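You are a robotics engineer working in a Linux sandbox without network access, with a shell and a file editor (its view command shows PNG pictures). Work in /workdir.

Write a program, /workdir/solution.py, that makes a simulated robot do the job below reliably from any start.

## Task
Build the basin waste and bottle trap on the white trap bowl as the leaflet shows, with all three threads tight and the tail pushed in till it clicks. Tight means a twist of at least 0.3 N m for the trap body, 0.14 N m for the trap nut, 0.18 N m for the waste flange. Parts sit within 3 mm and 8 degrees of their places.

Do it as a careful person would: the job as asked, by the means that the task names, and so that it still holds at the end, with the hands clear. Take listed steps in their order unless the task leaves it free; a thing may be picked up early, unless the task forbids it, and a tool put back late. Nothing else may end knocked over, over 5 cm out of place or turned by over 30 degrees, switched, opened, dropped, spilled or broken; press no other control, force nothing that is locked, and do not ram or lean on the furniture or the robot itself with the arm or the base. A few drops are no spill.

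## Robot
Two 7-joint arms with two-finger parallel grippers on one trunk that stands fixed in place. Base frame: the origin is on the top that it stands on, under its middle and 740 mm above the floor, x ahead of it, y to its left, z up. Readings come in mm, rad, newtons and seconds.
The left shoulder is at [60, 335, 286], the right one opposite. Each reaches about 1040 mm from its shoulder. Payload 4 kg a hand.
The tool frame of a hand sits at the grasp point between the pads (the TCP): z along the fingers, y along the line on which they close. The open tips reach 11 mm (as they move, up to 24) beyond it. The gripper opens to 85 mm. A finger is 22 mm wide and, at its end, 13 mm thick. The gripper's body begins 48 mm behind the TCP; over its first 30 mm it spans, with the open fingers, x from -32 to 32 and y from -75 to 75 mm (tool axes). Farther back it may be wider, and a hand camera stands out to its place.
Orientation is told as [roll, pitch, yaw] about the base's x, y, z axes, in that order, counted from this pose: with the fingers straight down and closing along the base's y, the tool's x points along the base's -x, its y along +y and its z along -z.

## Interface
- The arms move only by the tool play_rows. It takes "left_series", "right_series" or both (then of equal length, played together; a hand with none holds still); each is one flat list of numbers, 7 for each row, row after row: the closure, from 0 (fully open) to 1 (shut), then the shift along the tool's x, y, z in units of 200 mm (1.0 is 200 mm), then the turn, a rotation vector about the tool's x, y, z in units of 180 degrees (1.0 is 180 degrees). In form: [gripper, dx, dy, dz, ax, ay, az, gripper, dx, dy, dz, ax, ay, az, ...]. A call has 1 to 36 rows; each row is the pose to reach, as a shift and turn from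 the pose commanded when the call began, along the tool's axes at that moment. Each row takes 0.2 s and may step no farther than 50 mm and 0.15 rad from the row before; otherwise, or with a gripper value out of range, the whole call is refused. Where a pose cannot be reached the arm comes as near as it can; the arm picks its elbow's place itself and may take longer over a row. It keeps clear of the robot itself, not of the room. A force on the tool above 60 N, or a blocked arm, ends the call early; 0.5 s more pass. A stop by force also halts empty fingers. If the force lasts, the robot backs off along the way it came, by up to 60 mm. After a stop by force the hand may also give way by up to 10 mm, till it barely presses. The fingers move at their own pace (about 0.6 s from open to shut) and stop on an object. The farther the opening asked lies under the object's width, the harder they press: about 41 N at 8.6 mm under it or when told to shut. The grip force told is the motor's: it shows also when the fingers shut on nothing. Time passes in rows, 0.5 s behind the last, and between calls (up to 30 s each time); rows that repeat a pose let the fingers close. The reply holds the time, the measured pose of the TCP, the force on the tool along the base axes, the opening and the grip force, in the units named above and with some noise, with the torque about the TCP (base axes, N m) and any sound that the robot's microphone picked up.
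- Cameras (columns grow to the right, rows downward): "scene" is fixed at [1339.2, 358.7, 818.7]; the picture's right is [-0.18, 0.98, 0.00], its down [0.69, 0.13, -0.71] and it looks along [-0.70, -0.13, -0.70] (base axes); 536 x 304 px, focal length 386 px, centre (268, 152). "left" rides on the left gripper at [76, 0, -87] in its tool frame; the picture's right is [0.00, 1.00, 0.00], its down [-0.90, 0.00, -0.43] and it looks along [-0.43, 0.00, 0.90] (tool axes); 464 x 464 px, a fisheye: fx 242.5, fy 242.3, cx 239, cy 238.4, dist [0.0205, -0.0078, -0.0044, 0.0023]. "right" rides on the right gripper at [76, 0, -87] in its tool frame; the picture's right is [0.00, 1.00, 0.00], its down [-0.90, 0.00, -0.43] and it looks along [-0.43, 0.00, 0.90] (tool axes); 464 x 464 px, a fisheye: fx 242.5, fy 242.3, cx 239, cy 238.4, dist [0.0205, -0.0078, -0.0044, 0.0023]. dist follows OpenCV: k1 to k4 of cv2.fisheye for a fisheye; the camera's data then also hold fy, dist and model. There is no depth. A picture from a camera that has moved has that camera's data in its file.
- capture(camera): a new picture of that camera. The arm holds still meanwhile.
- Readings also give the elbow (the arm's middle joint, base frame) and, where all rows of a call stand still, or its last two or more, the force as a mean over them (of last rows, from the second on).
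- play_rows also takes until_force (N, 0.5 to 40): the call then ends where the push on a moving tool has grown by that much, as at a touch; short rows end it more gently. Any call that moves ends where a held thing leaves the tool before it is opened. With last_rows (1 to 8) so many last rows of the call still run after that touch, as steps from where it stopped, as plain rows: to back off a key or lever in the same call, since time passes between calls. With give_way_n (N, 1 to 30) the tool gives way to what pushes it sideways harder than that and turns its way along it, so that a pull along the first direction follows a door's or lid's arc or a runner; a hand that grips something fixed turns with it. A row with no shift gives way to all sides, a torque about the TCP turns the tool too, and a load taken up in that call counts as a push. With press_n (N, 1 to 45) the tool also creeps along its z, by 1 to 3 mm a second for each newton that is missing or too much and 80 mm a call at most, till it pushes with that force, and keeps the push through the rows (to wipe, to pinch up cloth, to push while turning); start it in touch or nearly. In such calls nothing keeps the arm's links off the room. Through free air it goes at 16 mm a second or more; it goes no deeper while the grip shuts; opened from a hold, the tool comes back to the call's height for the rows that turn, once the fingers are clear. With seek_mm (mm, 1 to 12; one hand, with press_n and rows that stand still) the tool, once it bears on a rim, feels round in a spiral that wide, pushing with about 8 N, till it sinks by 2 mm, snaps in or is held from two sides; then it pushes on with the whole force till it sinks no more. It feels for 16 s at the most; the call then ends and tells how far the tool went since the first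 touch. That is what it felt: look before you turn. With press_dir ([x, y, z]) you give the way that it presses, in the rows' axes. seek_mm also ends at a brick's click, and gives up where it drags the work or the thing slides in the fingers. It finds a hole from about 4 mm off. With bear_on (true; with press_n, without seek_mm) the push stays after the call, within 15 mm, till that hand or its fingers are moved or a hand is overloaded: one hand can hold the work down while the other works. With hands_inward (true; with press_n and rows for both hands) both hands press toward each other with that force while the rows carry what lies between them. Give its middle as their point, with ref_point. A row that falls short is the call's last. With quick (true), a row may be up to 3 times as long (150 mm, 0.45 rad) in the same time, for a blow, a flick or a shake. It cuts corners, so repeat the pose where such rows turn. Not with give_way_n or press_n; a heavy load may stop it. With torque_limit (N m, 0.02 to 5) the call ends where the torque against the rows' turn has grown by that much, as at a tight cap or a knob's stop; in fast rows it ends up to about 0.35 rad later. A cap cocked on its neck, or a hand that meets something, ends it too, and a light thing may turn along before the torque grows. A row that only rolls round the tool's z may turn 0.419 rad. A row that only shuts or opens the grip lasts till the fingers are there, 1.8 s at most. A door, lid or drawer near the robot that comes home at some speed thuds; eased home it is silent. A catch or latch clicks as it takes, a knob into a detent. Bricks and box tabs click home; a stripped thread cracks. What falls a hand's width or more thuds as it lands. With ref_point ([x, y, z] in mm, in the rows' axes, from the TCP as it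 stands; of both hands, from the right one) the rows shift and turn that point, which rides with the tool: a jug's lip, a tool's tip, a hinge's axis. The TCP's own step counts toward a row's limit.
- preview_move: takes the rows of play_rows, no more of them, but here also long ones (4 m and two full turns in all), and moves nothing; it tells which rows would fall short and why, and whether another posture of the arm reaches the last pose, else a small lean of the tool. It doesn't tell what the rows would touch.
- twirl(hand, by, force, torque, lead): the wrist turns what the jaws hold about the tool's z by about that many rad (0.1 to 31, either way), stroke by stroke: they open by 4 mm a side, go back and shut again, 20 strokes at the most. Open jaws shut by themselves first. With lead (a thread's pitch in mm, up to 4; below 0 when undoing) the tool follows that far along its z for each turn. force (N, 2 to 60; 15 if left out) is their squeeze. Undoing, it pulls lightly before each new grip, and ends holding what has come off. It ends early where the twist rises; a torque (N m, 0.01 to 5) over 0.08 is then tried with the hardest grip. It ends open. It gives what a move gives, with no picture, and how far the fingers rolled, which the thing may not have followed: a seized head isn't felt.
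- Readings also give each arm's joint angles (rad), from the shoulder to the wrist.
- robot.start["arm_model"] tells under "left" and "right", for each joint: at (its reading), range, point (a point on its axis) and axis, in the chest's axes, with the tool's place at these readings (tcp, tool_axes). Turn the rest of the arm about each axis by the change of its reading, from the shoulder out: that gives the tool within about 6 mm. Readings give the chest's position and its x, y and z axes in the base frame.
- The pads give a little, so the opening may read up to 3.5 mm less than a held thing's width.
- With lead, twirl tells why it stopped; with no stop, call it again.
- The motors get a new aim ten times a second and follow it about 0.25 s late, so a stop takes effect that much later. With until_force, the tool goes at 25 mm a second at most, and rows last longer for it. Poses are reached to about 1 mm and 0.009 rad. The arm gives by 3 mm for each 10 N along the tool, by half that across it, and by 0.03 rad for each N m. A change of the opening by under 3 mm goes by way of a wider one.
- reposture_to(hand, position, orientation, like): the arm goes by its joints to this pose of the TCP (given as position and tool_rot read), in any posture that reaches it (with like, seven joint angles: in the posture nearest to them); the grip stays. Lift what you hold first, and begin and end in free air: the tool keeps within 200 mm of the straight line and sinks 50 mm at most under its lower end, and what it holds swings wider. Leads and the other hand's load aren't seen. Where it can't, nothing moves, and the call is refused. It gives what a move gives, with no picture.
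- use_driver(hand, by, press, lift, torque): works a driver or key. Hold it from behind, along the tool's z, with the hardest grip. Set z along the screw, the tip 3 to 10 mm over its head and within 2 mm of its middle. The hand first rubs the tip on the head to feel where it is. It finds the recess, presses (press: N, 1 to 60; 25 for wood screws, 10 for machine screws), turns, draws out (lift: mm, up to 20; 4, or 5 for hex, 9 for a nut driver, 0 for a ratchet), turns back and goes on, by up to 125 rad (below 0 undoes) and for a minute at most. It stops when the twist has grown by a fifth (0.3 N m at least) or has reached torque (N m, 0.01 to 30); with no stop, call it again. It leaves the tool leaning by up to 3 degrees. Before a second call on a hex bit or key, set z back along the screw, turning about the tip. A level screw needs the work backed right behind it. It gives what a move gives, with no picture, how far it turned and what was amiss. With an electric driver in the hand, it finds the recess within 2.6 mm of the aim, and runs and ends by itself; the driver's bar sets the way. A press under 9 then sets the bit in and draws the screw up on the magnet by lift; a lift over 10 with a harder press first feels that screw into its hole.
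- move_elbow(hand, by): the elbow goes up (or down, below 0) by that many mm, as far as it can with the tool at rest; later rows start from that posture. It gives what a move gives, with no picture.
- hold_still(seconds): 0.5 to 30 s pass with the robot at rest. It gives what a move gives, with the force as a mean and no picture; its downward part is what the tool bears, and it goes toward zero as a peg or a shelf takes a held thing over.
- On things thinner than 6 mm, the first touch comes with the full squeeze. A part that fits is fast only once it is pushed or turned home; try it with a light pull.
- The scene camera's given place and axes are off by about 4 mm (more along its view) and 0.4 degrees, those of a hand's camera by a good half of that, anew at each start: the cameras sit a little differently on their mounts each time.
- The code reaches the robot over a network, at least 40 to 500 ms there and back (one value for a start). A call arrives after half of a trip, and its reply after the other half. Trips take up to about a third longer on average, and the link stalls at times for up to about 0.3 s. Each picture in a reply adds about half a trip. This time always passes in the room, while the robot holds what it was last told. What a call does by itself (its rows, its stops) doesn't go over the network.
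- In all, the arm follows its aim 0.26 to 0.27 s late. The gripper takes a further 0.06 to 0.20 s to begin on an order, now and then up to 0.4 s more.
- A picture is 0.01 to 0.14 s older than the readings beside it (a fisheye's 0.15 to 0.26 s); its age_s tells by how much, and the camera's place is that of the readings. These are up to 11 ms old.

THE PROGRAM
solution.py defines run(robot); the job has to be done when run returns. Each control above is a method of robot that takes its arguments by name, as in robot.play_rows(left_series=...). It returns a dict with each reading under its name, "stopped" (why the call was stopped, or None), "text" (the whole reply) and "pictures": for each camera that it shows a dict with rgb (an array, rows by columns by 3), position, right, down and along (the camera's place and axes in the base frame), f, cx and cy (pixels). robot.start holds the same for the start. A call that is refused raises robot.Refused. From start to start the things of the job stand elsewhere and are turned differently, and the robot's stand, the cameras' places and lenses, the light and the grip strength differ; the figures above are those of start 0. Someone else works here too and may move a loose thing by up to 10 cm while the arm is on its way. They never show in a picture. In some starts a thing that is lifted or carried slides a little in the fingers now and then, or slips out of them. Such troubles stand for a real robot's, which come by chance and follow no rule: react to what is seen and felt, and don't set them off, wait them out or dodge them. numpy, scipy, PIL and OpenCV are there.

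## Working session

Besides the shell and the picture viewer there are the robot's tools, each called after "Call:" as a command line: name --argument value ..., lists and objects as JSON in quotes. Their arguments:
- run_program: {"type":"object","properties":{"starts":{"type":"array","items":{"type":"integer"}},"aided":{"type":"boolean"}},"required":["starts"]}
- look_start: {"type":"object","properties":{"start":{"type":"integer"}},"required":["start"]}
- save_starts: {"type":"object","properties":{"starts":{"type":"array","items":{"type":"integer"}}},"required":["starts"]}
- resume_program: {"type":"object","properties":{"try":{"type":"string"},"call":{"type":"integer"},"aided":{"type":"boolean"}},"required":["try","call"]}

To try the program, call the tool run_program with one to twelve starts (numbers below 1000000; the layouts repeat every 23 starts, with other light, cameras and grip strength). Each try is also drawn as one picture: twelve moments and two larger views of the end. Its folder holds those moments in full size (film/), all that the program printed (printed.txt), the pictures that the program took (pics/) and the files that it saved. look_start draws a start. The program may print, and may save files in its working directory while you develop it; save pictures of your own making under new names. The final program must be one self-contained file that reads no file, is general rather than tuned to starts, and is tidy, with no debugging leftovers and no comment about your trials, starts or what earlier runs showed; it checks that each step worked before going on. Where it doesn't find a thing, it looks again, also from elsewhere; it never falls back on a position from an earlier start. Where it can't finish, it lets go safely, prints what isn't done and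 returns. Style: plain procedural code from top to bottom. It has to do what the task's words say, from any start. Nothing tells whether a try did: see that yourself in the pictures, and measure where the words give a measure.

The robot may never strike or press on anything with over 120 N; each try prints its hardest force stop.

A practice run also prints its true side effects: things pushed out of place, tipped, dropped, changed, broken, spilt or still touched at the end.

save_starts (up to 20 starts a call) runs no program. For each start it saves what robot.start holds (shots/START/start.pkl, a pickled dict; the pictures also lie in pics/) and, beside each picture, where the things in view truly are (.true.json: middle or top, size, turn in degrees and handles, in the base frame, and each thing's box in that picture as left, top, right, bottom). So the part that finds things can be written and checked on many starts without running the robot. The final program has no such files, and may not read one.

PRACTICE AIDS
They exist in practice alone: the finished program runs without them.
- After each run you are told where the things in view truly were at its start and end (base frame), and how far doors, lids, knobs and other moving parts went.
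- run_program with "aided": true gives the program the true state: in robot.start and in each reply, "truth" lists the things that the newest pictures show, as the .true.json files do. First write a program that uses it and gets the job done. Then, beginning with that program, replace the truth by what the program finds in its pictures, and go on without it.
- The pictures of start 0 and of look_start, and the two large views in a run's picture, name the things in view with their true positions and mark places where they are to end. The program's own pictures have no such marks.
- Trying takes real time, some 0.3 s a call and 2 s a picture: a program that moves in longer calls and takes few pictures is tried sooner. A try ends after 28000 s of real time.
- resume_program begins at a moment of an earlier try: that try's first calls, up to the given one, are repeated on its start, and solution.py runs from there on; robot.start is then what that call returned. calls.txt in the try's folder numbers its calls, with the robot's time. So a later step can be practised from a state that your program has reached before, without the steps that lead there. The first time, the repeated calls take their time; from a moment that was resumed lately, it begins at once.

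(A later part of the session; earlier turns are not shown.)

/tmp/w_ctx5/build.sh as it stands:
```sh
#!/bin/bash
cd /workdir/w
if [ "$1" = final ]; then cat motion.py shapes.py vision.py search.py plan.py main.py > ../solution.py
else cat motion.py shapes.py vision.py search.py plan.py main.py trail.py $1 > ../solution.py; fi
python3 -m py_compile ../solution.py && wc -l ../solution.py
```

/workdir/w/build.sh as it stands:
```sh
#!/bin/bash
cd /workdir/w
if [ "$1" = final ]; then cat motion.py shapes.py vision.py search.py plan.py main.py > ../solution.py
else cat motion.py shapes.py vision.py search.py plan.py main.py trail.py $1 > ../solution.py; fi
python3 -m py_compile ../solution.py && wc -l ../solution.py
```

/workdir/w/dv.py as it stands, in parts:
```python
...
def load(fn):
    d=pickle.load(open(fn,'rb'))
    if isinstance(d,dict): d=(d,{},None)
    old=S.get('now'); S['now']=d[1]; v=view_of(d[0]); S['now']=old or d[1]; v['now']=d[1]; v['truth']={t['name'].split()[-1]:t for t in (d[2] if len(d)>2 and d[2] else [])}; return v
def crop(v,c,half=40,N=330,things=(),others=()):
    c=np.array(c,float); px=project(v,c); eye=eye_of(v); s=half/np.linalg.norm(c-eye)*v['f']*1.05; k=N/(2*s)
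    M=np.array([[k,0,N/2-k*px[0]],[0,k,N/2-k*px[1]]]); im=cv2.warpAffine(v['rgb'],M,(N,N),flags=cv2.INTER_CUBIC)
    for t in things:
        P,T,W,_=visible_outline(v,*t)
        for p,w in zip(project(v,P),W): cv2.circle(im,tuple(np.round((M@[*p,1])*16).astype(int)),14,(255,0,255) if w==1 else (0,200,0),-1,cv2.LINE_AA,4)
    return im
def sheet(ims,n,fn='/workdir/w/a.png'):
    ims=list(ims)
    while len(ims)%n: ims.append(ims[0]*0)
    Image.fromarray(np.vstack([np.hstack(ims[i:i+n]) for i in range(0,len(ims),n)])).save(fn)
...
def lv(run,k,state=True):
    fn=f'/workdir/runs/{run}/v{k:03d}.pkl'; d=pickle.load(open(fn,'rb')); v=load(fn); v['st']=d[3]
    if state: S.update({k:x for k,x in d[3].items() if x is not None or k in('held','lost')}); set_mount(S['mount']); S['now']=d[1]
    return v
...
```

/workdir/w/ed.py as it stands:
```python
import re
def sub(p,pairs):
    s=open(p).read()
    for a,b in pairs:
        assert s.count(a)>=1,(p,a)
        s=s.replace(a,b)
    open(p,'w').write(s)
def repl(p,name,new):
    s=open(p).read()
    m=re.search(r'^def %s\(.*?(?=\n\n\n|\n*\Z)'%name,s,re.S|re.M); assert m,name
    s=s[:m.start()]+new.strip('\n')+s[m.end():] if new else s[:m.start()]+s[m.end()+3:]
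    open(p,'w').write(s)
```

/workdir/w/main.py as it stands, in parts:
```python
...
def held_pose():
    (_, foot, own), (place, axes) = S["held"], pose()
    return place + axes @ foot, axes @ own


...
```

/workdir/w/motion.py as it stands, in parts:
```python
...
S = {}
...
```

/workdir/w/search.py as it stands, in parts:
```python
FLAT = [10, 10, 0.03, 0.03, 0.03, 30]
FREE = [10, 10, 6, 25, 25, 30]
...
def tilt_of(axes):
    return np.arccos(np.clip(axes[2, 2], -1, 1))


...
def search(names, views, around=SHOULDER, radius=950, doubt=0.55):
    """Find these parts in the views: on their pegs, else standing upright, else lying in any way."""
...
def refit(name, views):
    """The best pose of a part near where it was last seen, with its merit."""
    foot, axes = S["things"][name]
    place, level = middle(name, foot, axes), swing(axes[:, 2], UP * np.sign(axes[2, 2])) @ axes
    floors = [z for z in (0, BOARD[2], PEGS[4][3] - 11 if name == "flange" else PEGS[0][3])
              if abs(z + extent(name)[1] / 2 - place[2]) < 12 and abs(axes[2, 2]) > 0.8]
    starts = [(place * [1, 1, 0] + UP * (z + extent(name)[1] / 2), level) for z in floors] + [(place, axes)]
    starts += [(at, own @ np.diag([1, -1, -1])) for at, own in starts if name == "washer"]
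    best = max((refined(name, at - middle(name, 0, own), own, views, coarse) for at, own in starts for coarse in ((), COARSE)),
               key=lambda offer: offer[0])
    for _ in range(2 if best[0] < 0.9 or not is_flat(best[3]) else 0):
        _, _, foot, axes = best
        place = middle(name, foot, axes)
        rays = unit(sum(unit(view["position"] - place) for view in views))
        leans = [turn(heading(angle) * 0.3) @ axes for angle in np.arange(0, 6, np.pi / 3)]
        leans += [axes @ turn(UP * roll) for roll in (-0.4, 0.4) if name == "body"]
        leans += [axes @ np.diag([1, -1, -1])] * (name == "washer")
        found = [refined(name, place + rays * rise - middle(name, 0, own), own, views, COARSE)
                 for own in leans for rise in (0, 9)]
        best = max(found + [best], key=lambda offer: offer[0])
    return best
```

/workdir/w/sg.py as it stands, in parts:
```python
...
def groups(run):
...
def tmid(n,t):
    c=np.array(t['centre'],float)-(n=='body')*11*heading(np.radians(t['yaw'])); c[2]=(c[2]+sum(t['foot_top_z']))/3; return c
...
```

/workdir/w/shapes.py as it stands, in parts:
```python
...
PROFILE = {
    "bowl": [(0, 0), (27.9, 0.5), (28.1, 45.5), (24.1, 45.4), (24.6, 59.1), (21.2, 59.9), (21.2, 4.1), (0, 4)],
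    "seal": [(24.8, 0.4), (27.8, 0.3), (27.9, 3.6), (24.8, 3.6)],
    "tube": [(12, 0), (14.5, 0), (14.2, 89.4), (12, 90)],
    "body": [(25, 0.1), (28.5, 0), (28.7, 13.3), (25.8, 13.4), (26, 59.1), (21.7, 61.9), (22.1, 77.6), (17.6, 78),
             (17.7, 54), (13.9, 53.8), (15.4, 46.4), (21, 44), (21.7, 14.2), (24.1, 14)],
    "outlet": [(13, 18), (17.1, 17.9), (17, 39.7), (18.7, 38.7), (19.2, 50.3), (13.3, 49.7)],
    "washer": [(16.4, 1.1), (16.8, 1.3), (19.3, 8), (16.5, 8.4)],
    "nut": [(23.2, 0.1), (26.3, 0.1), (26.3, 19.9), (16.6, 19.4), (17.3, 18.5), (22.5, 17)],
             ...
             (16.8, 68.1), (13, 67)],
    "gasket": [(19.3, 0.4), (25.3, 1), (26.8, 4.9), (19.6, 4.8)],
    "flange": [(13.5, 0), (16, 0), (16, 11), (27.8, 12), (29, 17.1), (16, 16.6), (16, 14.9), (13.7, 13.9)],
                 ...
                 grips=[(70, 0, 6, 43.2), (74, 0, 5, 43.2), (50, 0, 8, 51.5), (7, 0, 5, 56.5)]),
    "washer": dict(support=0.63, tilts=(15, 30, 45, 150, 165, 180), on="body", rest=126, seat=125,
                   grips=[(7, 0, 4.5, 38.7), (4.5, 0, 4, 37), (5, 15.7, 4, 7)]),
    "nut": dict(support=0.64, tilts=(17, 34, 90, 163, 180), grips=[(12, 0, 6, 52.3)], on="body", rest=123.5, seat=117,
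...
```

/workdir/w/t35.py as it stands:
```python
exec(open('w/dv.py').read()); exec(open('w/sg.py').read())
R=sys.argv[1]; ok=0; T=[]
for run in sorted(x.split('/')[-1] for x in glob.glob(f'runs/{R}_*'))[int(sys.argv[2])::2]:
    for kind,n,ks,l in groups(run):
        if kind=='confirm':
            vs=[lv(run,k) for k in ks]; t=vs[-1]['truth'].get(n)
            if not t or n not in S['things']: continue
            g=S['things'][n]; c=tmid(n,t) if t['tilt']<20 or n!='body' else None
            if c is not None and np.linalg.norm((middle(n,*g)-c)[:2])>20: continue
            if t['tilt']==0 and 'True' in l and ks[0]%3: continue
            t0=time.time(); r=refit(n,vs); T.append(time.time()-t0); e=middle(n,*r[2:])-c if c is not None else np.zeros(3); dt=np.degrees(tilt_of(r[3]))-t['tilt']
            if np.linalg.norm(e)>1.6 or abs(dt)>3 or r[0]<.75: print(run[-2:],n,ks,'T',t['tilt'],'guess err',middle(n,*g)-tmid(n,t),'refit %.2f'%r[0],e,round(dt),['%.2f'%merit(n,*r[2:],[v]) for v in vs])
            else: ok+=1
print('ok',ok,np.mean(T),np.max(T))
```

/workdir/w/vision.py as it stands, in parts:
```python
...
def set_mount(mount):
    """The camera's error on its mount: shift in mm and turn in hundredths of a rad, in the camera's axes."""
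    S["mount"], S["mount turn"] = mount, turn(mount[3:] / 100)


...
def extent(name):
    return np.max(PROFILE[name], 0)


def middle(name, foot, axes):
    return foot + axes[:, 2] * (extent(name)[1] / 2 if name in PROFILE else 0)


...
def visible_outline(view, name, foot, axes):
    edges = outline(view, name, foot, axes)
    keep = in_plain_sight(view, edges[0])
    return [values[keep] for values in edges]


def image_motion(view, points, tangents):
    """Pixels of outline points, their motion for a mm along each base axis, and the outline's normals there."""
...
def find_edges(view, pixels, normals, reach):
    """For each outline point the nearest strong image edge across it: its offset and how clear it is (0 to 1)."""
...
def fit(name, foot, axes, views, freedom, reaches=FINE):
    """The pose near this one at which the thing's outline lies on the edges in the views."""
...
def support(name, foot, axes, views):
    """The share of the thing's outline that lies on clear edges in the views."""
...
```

View /workdir/w/a.png

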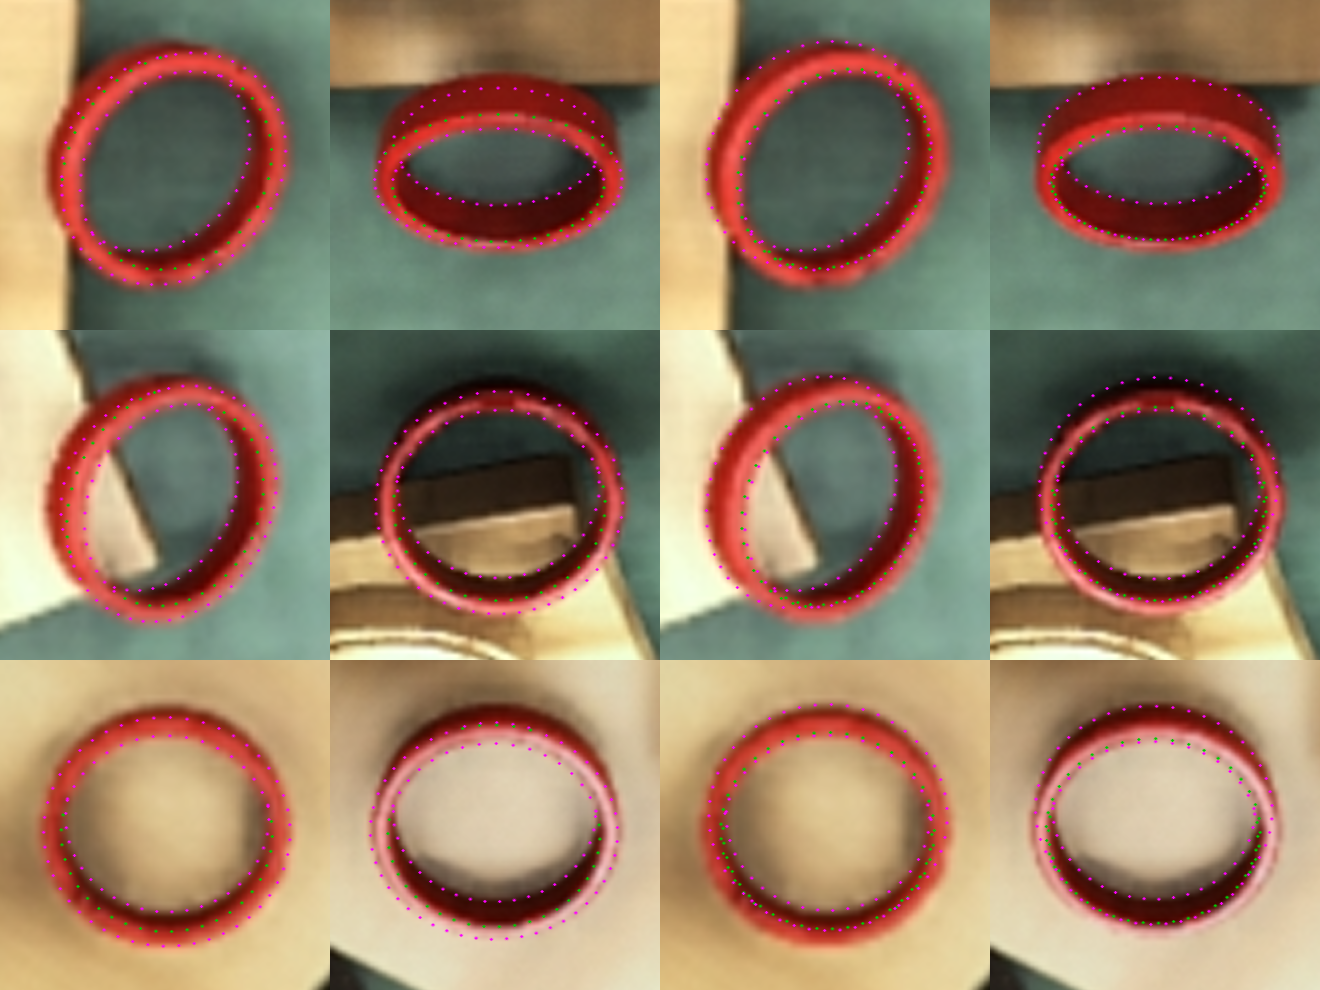

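```bash
cd /workdir; ls w/*.py | tr '\n' ' '; ls runs/010_start4 | head -40 | tr '\n' ' '; grep -l "PROFILE\[" w/t3*.py w/t2*.py; cat w/t32.py 2>/dev/null | head -60
```

```text
w/aid.py w/aid0.py w/aid0t.py w/bundle.py w/dev.py w/dv.py w/ed.py w/ev.py w/kin.py w/lib0.py w/lib1.py w/main.py w/motion.py w/ov.py w/ov2.py w/plan.py w/rect.py w/search.py w/sg.py w/shapes.py w/show.py w/t1.py w/t10.py w/t11.py w/t12.py w/t13.py w/t14.py w/t15.py w/t16.py w/t17.py w/t18.py w/t19.py w/t2.py w/t20.py w/t21.py w/t22.py w/t23.py w/t24.py w/t25.py w/t26.py w/t27.py w/t28.py w/t29.py w/t3.py w/t30.py w/t31.py w/t32.py w/t33.py w/t34.py w/t35.py w/t36.py w/t37.py w/t4.py w/t5.py w/t6.py w/t7.py w/t8.py w/t9.py w/trail.py w/vision.py w/vision_old.py w/x1.py basket_held.pkl basket_pre.pkl basket_shut.pkl basket_side.pkl basket_sideL.pkl basket_under.pkl body_held.pkl body_pre.pkl body_shut.pkl body_side.pkl body_side2.pkl body_sideL.pkl body_under.pkl body_under2.pkl calls.txt cover_held.pkl cover_pre.pkl cover_shut.pkl cover_side.pkl cover_sideL.pkl cover_under.pkl film film.png flange_held.pkl flange_pre.pkl flange_shut.pkl flange_side.pkl flange_sideL.pkl flange_under.pkl gasket_held.pkl gasket_pre.pkl gasket_shut.pkl gasket_side.pkl gasket_sideL.pkl gasket_under.pkl nut_held.pkl nut_pre.pkl nut_shut.pkl nut_side.pkl nut_sideL.pkl w/t32.py
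w/t26.py
exec(open('w/dv.py').read()); exec(open('w/sg.py').read())
base={n:np.array(p,float) for n,p in PROFILE.items() if n!='barrel'}
D={}
for s in range(59,71):
    run=f'021_start{s}'; sg=sightings(run); lv(run,9); m0=S['mount'].copy(); sv=[lv(run,k,False) for k in range(9)]
    for g in sg:
        for v in g['vs']: v.pop('field'); v.pop('free')
    D[s]=dict(sg=sg,m=m0,m0=m0,board=(S['board'],sv))
    for g in sg: g['p']=(g['foot'],g['R'])
def cal(d,reach):
    set_mount(d['m']); stiff=np.diag(1/np.array([1.5,1.5,3,.4,.4,.4])**2); total,pull,blocks=stiff.copy(),-stiff@S['mount'],[]
    for g in d['sg']:
        S['stack']=g['stack']; M,V=equations(g['n'],*g['p'],g['vs'],reach); own,op=with_prior(g['n'],(g['foot'],g['R']),*g['p'],g['fr'],M,V)
        b=np.linalg.solve(own,np.c_[M[:6,6:],op]); total+=M[6:,6:]-M[6:,:6]@b[:,:6]; pull+=V[6:]-M[6:,:6]@b[:,6]; blocks.append(b)
    step=np.linalg.solve(total,pull); d['m']=S['mount']+1.2*step; set_mount(d['m'])
    for g,b in zip(d['sg'],blocks): g['p']=stepped(g['n'],*g['p'],1.2*(b[:,6]-b[:,:6]@step))
for d in D.values():
    for r in (4,3): cal(d,r)
for it in range(9):
    H={n:np.zeros((2*len(p)+1,)*2) for n,p in base.items()}; b={n:np.zeros(2*len(p)+1) for n,p in base.items()}; sup={}
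    for s,d in D.items():
        cal(d,2.5)
        for g in d['sg']:
            n=g['n']; f,R=g['p']; S['stack']=g['stack']
            if it in(0,8): sup.setdefault(n,{}).setdefault(g['kind'],[]).append(support(n,f,R,g['vs']))
            for v in g['vs']:
                P,Tn,W,G=visible_outline(v,n,f,R)
                if len(P)<8: continue
                px,mo,N=image_motion(v,P,Tn); off,cle=find_edges(v,px,N,2.5); w=W*cle/(1+(off/1.)**2)**2; sl=np.einsum('kni,ni->nk',mo,N)
                for nm,ff,RR in pieces(n,f,R):
                    k=(G>=100)==(nm=='outlet'); L=(P[k]-ff)@RR; gg_=sl[k]@RR; gr=(gg_[:,:2]*L[:,:2]).sum(1)/np.hypot(L[:,0],L[:,1]); gg=G[k]%100; m_=len(PROFILE[nm]); J=np.zeros((k.sum(),2*m_+1)); e=np.arange(k.sum()); i0=gg.astype(int); side=gg!=i0
                    J[e,2*i0]=np.where(side,gr/2,gr); J[e,2*i0+1]=np.where(side,0,gg_[:,2]); J[e,2*((i0+1)%m_)]+=side*gr/2
                    H[nm]+=J.T@(J*w[k,None]); b[nm]+=J.T@(w*off)[k]
    for n in base:
        d_=np.r_[(np.array(PROFILE[n])-base[n]).ravel(),0]; K=np.eye(len(d_))*40
        x=1.4*np.linalg.solve(H[n]+K,b[n]-K@d_); PROFILE[n]=[tuple(c) for c in np.array(PROFILE[n])+x[:-1].reshape(-1,2)]
    PROFILE['barrel']=PROFILE['body']
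    for f in (section,seen_from,extent,bulk): f.cache_clear()
    if sup: print(it,{n:[round(float(np.mean(v)),2) for v in d.values()] for n,d in sup.items()},flush=True)
for n in base: print(n,[tuple(round(float(x),1) for x in c) for c in PROFILE[n]])
print('mount - survey',np.mean([d['m']-d['m0'] for d in D.values()],0),np.std([d['m']-d['m0'] for d in D.values()],0),'mean',np.mean([d['m'] for d in D.values()],0))
pickle.dump((PROFILE,{s:d['m'] for s,d in D.items()}),open('w/cal2.pkl','wb'))
```

```bash
cd /workdir; ls runs/010_start4/washer*; cat > w/t38.py <<'E'
exec(open('w/dv.py').read())
ims=[]
for k in ('side','under','sideL','held'):
    try: d=pickle.load(open(f'runs/010_start4/washer_{k}.pkl','rb'))
    except Exception as e: print(e); continue
    p=d if isinstance(d,dict) else d[0]
    im=p['rgb'].astype(float); red=(im[...,0]-im[...,1]>60)&(abs(im[...,1]-im[...,2])<25)
    ys,xs=np.nonzero(red); cy,cx=np.median(ys),np.median(xs); s=60;N=480;k=N/2/s
    ims.append(cv2.warpAffine(p['rgb'],np.array([[k,0,N/2-k*cx],[0,k,N/2-k*cy]]),(N,N),flags=cv2.INTER_CUBIC))
sheet(ims,2)
E
python3 w/t38.py
```

```text
runs/010_start4/washer_held.pkl
runs/010_start4/washer_pre.pkl
runs/010_start4/washer_shut.pkl
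runs/010_start4/washer_side.pkl
runs/010_start4/washer_sideL.pkl
runs/010_start4/washer_under.pkl
```

View /workdir/w/a.png

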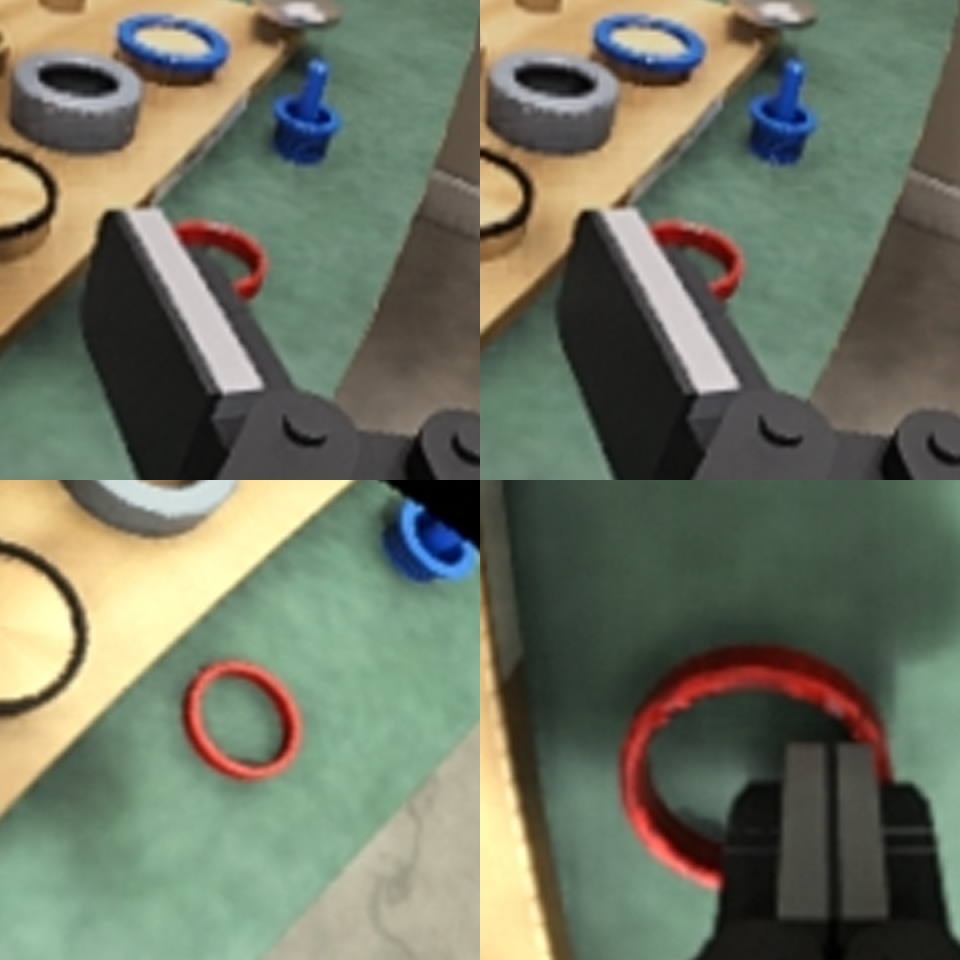

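```bash
cd /workdir; cat > w/t39.py <<'E'
exec(open('w/dv.py').read()); exec(open('w/sg.py').read())
cal=pickle.load(open('w/cal2.pkl','rb'))[1]
G=[]
for s in range(59,71):
    run=f'021_start{s}'
    for kind,n,ks,l in groups(run):
        if n=='washer' and kind=='confirm' and len(ks)>1:
            vs=[lv(run,k) for k in ks]; t=vs[-1]['truth'].get(n)
            if not t or n not in S['things']: continue
            set_mount(cal[s]); c=tmid(n,t)
            if np.linalg.norm((middle(n,*S['things'][n])-c)[:2])>20: continue
            r=refit(n,vs); own=r[3] if r[3][2,2]>0 else r[3]@np.diag([1,-1,-1])
            G.append(dict(s=s,vs=vs,p=(c-middle(n,0,own),own),flat=t['tilt']==0,stack=dict(S['stack']),c=c,t=t))
n='washer'
for g in G:
    if g['flat']: g['p']=(np.r_[g['c'][:2],g['t']['foot_top_z'][0]],np.eye(3))
PROFILE[n]=[(16.4,0.5),(19,0.5),(19.2,8.3),(16.5,8.3)]; base=np.array(PROFILE[n])
for it in range(8):
    for f in (section,seen_from,extent,bulk): f.cache_clear()
    H=np.zeros((9,9)); b=np.zeros(9); sup=[]
    for g in G:
        set_mount(cal[g['s']]); S['stack']=g['stack']; g['p']=f,R=fit(n,*g['p'],g['vs'],FLAT if g['flat'] else FREE); sup.append(support(n,f,R,g['vs']))
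        for v in g['vs']:
            P,Tn,W,Gg=visible_outline(v,n,f,R); px,mo,N=image_motion(v,P,Tn); off,cle=find_edges(v,px,N,2.5); w=W*cle/(1+(off/1.)**2)**2; sl=np.einsum('kni,ni->nk',mo,N)
            L=(P-f)@R; gg_=sl@R; gr=(gg_[:,:2]*L[:,:2]).sum(1)/np.hypot(L[:,0],L[:,1]); J=np.zeros((len(P),9)); e=np.arange(len(P)); i0=Gg.astype(int); side=Gg!=i0
            J[e,2*i0]=np.where(side,gr/2,gr); J[e,2*i0+1]=np.where(side,0,gg_[:,2]); J[e,2*((i0+1)%4)]+=side*gr/2
            H+=J.T@(J*w[:,None]); b+=J.T@(w*off)
    d_=np.r_[(np.array(PROFILE[n])-base).ravel(),0]; K=np.eye(9)*10
    x=1.4*np.linalg.solve(H+K,b-K@d_); PROFILE[n]=[tuple(c) for c in np.array(PROFILE[n])+x[:-1].reshape(-1,2)]
    print(np.round(PROFILE[n],1).tolist(),np.mean(sup).round(3))
for g,s in zip(G,sup): print(g['s'],g['t']['tilt'],round(np.degrees(tilt_of(g['p'][1])),1),middle(n,*g['p'])-g['c'],round(s,2))
E
python3 w/t39.py
```

```text
[[16.5, 0.4], [19.1, 0.5], [19.2, 8.3], [16.5, 8.4]] 0.69
[[16.6, 0.3], [19.1, 0.5], [19.1, 8.3], [16.5, 8.3]] 0.695
[[16.7, 0.3], [19.1, 0.5], [19.1, 8.3], [16.5, 8.3]] 0.695
[[16.7, 0.3], [19.1, 0.4], [19.1, 8.3], [16.5, 8.3]] 0.696
[[16.7, 0.3], [19.0, 0.4], [19.1, 8.3], [16.5, 8.3]] 0.695
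[[16.7, 0.3], [19.0, 0.4], [19.1, 8.3], [16.5, 8.3]] 0.696
[[16.7, 0.3], [19.0, 0.4], [19.1, 8.3], [16.5, 8.3]] 0.695
[[16.7, 0.3], [19.0, 0.4], [19.1, 8.3], [16.5, 8.3]] 0.695
59 29 27.0 [-0.35 -0.6   0.17] 0.71
59 0 0.0 [-0.2   0.19 -0.49] 0.72
60 0 0.0 [-0.2   0.11 -0.48] 0.71
61 0 0.0 [ 0.7  -0.01 -0.52] 0.72
61 0 0.0 [ 0.27  0.17 -0.52] 0.73
62 0 0.0 [ 0.06 -0.03 -0.51] 0.66
62 13 13.6 [-0.1  -0.68 -0.5 ] 0.65
62 13 14.0 [-0.36 -0.41 -0.35] 0.64
62 13 13.1 [-0.17 -0.47 -0.27] 0.68
62 13 13.9 [ 0.05 -0.46 -0.08] 0.63
64 0 0.0 [ 0.12  0.31 -0.5 ] 0.73
64 3 2.7 [ 0.06 -0.09  0.16] 0.66
65 0 0.0 [-0.74 -0.29 -0.44] 0.63
67 25 24.9 [-0.48  0.29  0.29] 0.68
67 25 24.8 [-0.7   0.3  -0.34] 0.67
67 0 0.0 [ 0.29 -0.37 -0.48] 0.73
68 0 0.0 [-0.22 -0.23 -0.52] 0.7
69 31 30.5 [-0.53  0.48 -0.12] 0.7
70 25 24.8 [-0.04 -0.39 -0.01] 0.75
70 25 25.2 [ 0.25 -0.46  0.27] 0.75
70 25 24.3 [ 0.08 -0.4  -0.23] 0.74
```

```bash
cd /workdir; cat > /tmp/e.py <<'E'
exec(open('w/ed.py').read())
sub('w/shapes.py',[('"washer": [(16.4, 1.1), (16.8, 1.3), (19.3, 8), (16.5, 8.4)]','"washer": [(16.6, 0.3), (19.1, 0.3), (19.1, 8.5), (16.6, 8.5)]'),
('"gasket": [(19.3, 0.4), (25.3, 1), (26.8, 4.9), (19.6, 4.8)]','"gasket": [(19.5, 0.3), (26.6, 0.3), (26.7, 4.8), (19.5, 4.8)]'),
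('''"washer": dict(support=0.63, tilts=(15, 30, 45, 150, 165, 180), on="body", rest=126, seat=125,
                   grips=[(7, 0, 4.5, 38.7), (4.5, 0, 4, 37), (5, 15.7, 4, 7)]),''','''"washer": dict(support=0.69, tilts=(15, 30, 45, 90), on="body", rest=126, seat=125,
                   grips=[(6.5, 0, 4.5, 38.3), (5, 15.7, 4, 7)]),''')])
sub('w/search.py',[('''    starts += [(at, own @ np.diag([1, -1, -1])) for at, own in starts if name == "washer"]\n''',''),
('''        leans += [axes @ np.diag([1, -1, -1])] * (name == "washer")\n''','')])
E
python3 /tmp/e.py
cat > w/t40.py <<'E'
exec(open('w/dv.py').read()); exec(open('w/sg.py').read())
cal=pickle.load(open('w/cal2.pkl','rb'))[1]; ims=[]
for n0 in sys.argv[2:]:
  for s in (int(sys.argv[1]),):
    run=f'021_start{s}'
    for kind,n,ks,l in groups(run):
        if n==n0 and kind in('confirm','slid'):
            vs=[lv(run,k) for k in ks]; set_mount(cal[s])
            if kind=='confirm': r=refit(n,vs)[2:]; vs=vs[-1:]
            else: r=fit(n,*held_pose(),vs,FREE)
            for v in vs: ims.append(crop(v,middle(n,*r),max(extent(n)[0],extent(n)[1]/2)*1.3,330,[(n,*r)]))
            if kind=='slid': break
sheet(ims,4)
E
python3 w/t40.py 68 gasket flange nut cover tail basket body
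```

```text
(no output)
```

View /workdir/w/a.png

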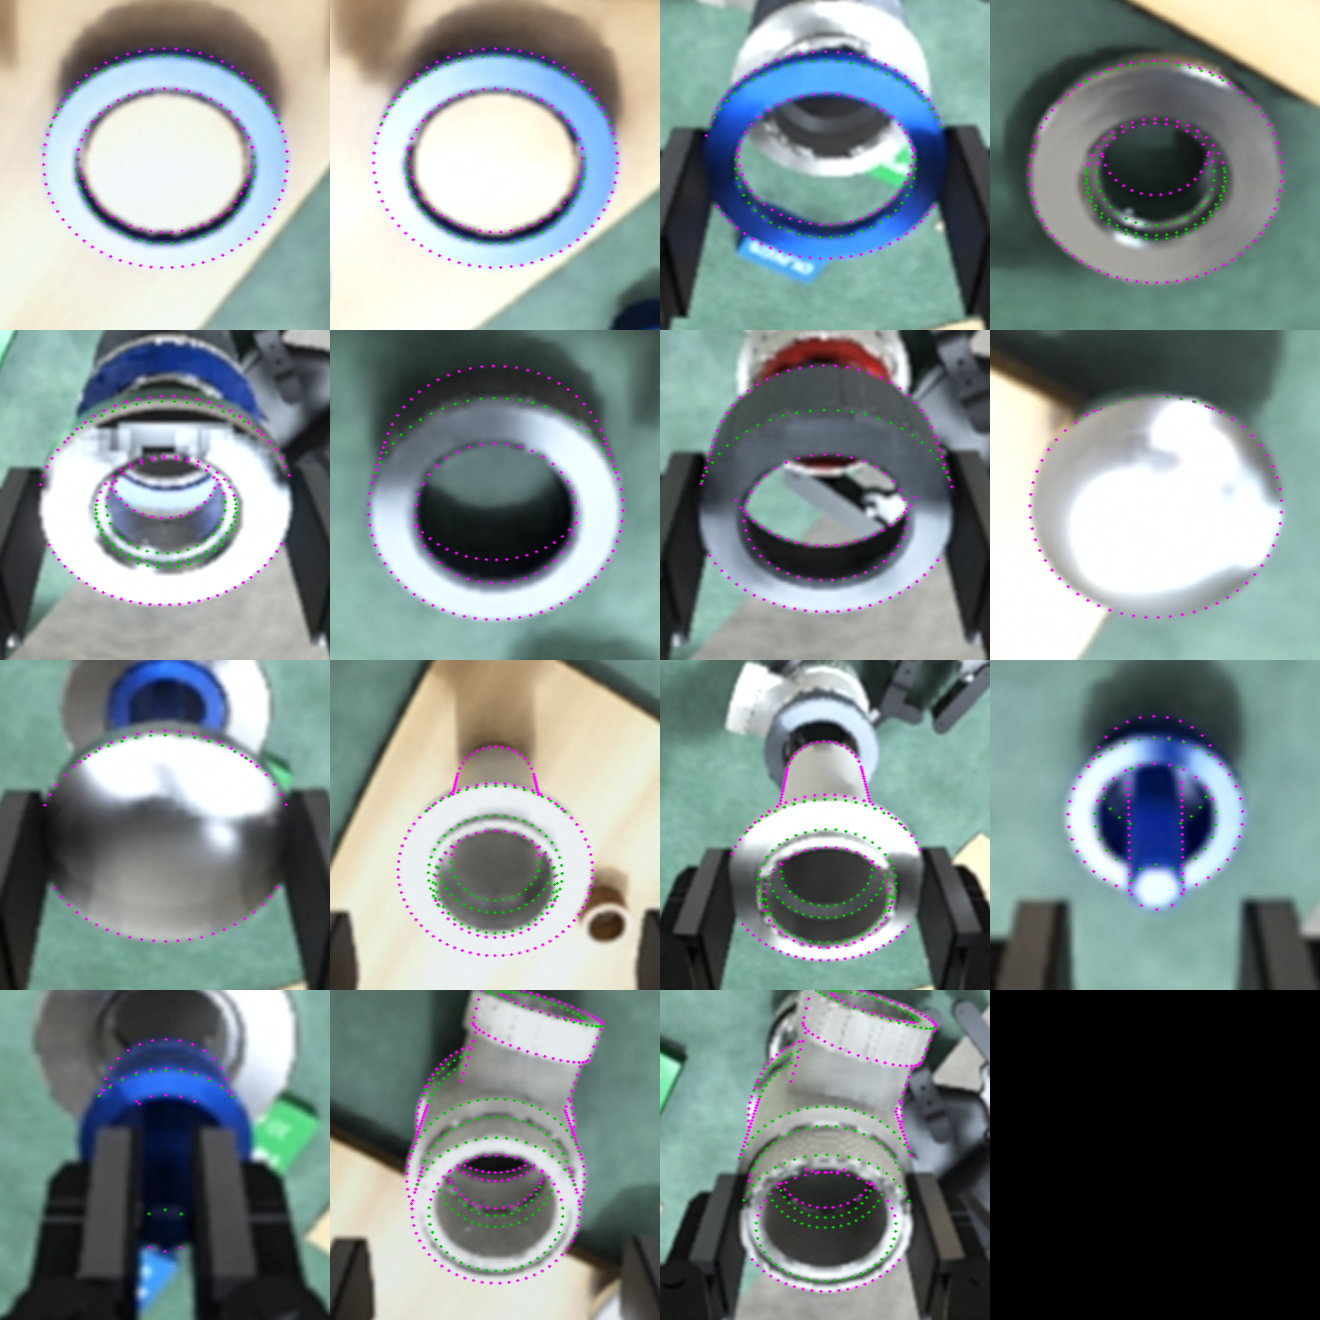

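```bash
cd /workdir; w/build.sh; timeout 300 python3 w/t35.py 021 0 | grep -v "T 180" | cut -c1-150
```

```text
1574 ../solution.py
63 seal [57] T 20 guess err [0.47 0.37 0.94] refit 0.74 [ 0.78 -0.12  0.87] 0 ['0.92']
63 seal [67, 68] T 26 guess err [-0.44  0.04 -0.7 ] refit 0.75 [-0.33 -0.36  0.32] 0 ['1.00', '0.80']
65 seal [27] T 0 guess err [0.52 0.57 7.01] refit 0.68 [ 0.96 -0.28  4.53] 11 ['0.72']
67 basket [88, 89] T 82 guess err [-0.55 -0.11  0.53] refit 0.68 [-1.68 -0.6  -1.03] 3 ['0.82', '0.53']
69 washer [38] T 31 guess err [-0.27  1.46  0.26] refit 0.57 [-12.82  12.52 -12.1 ] 11 ['0.71']
ok 48 1.0887311985998442 7.955789804458618
```

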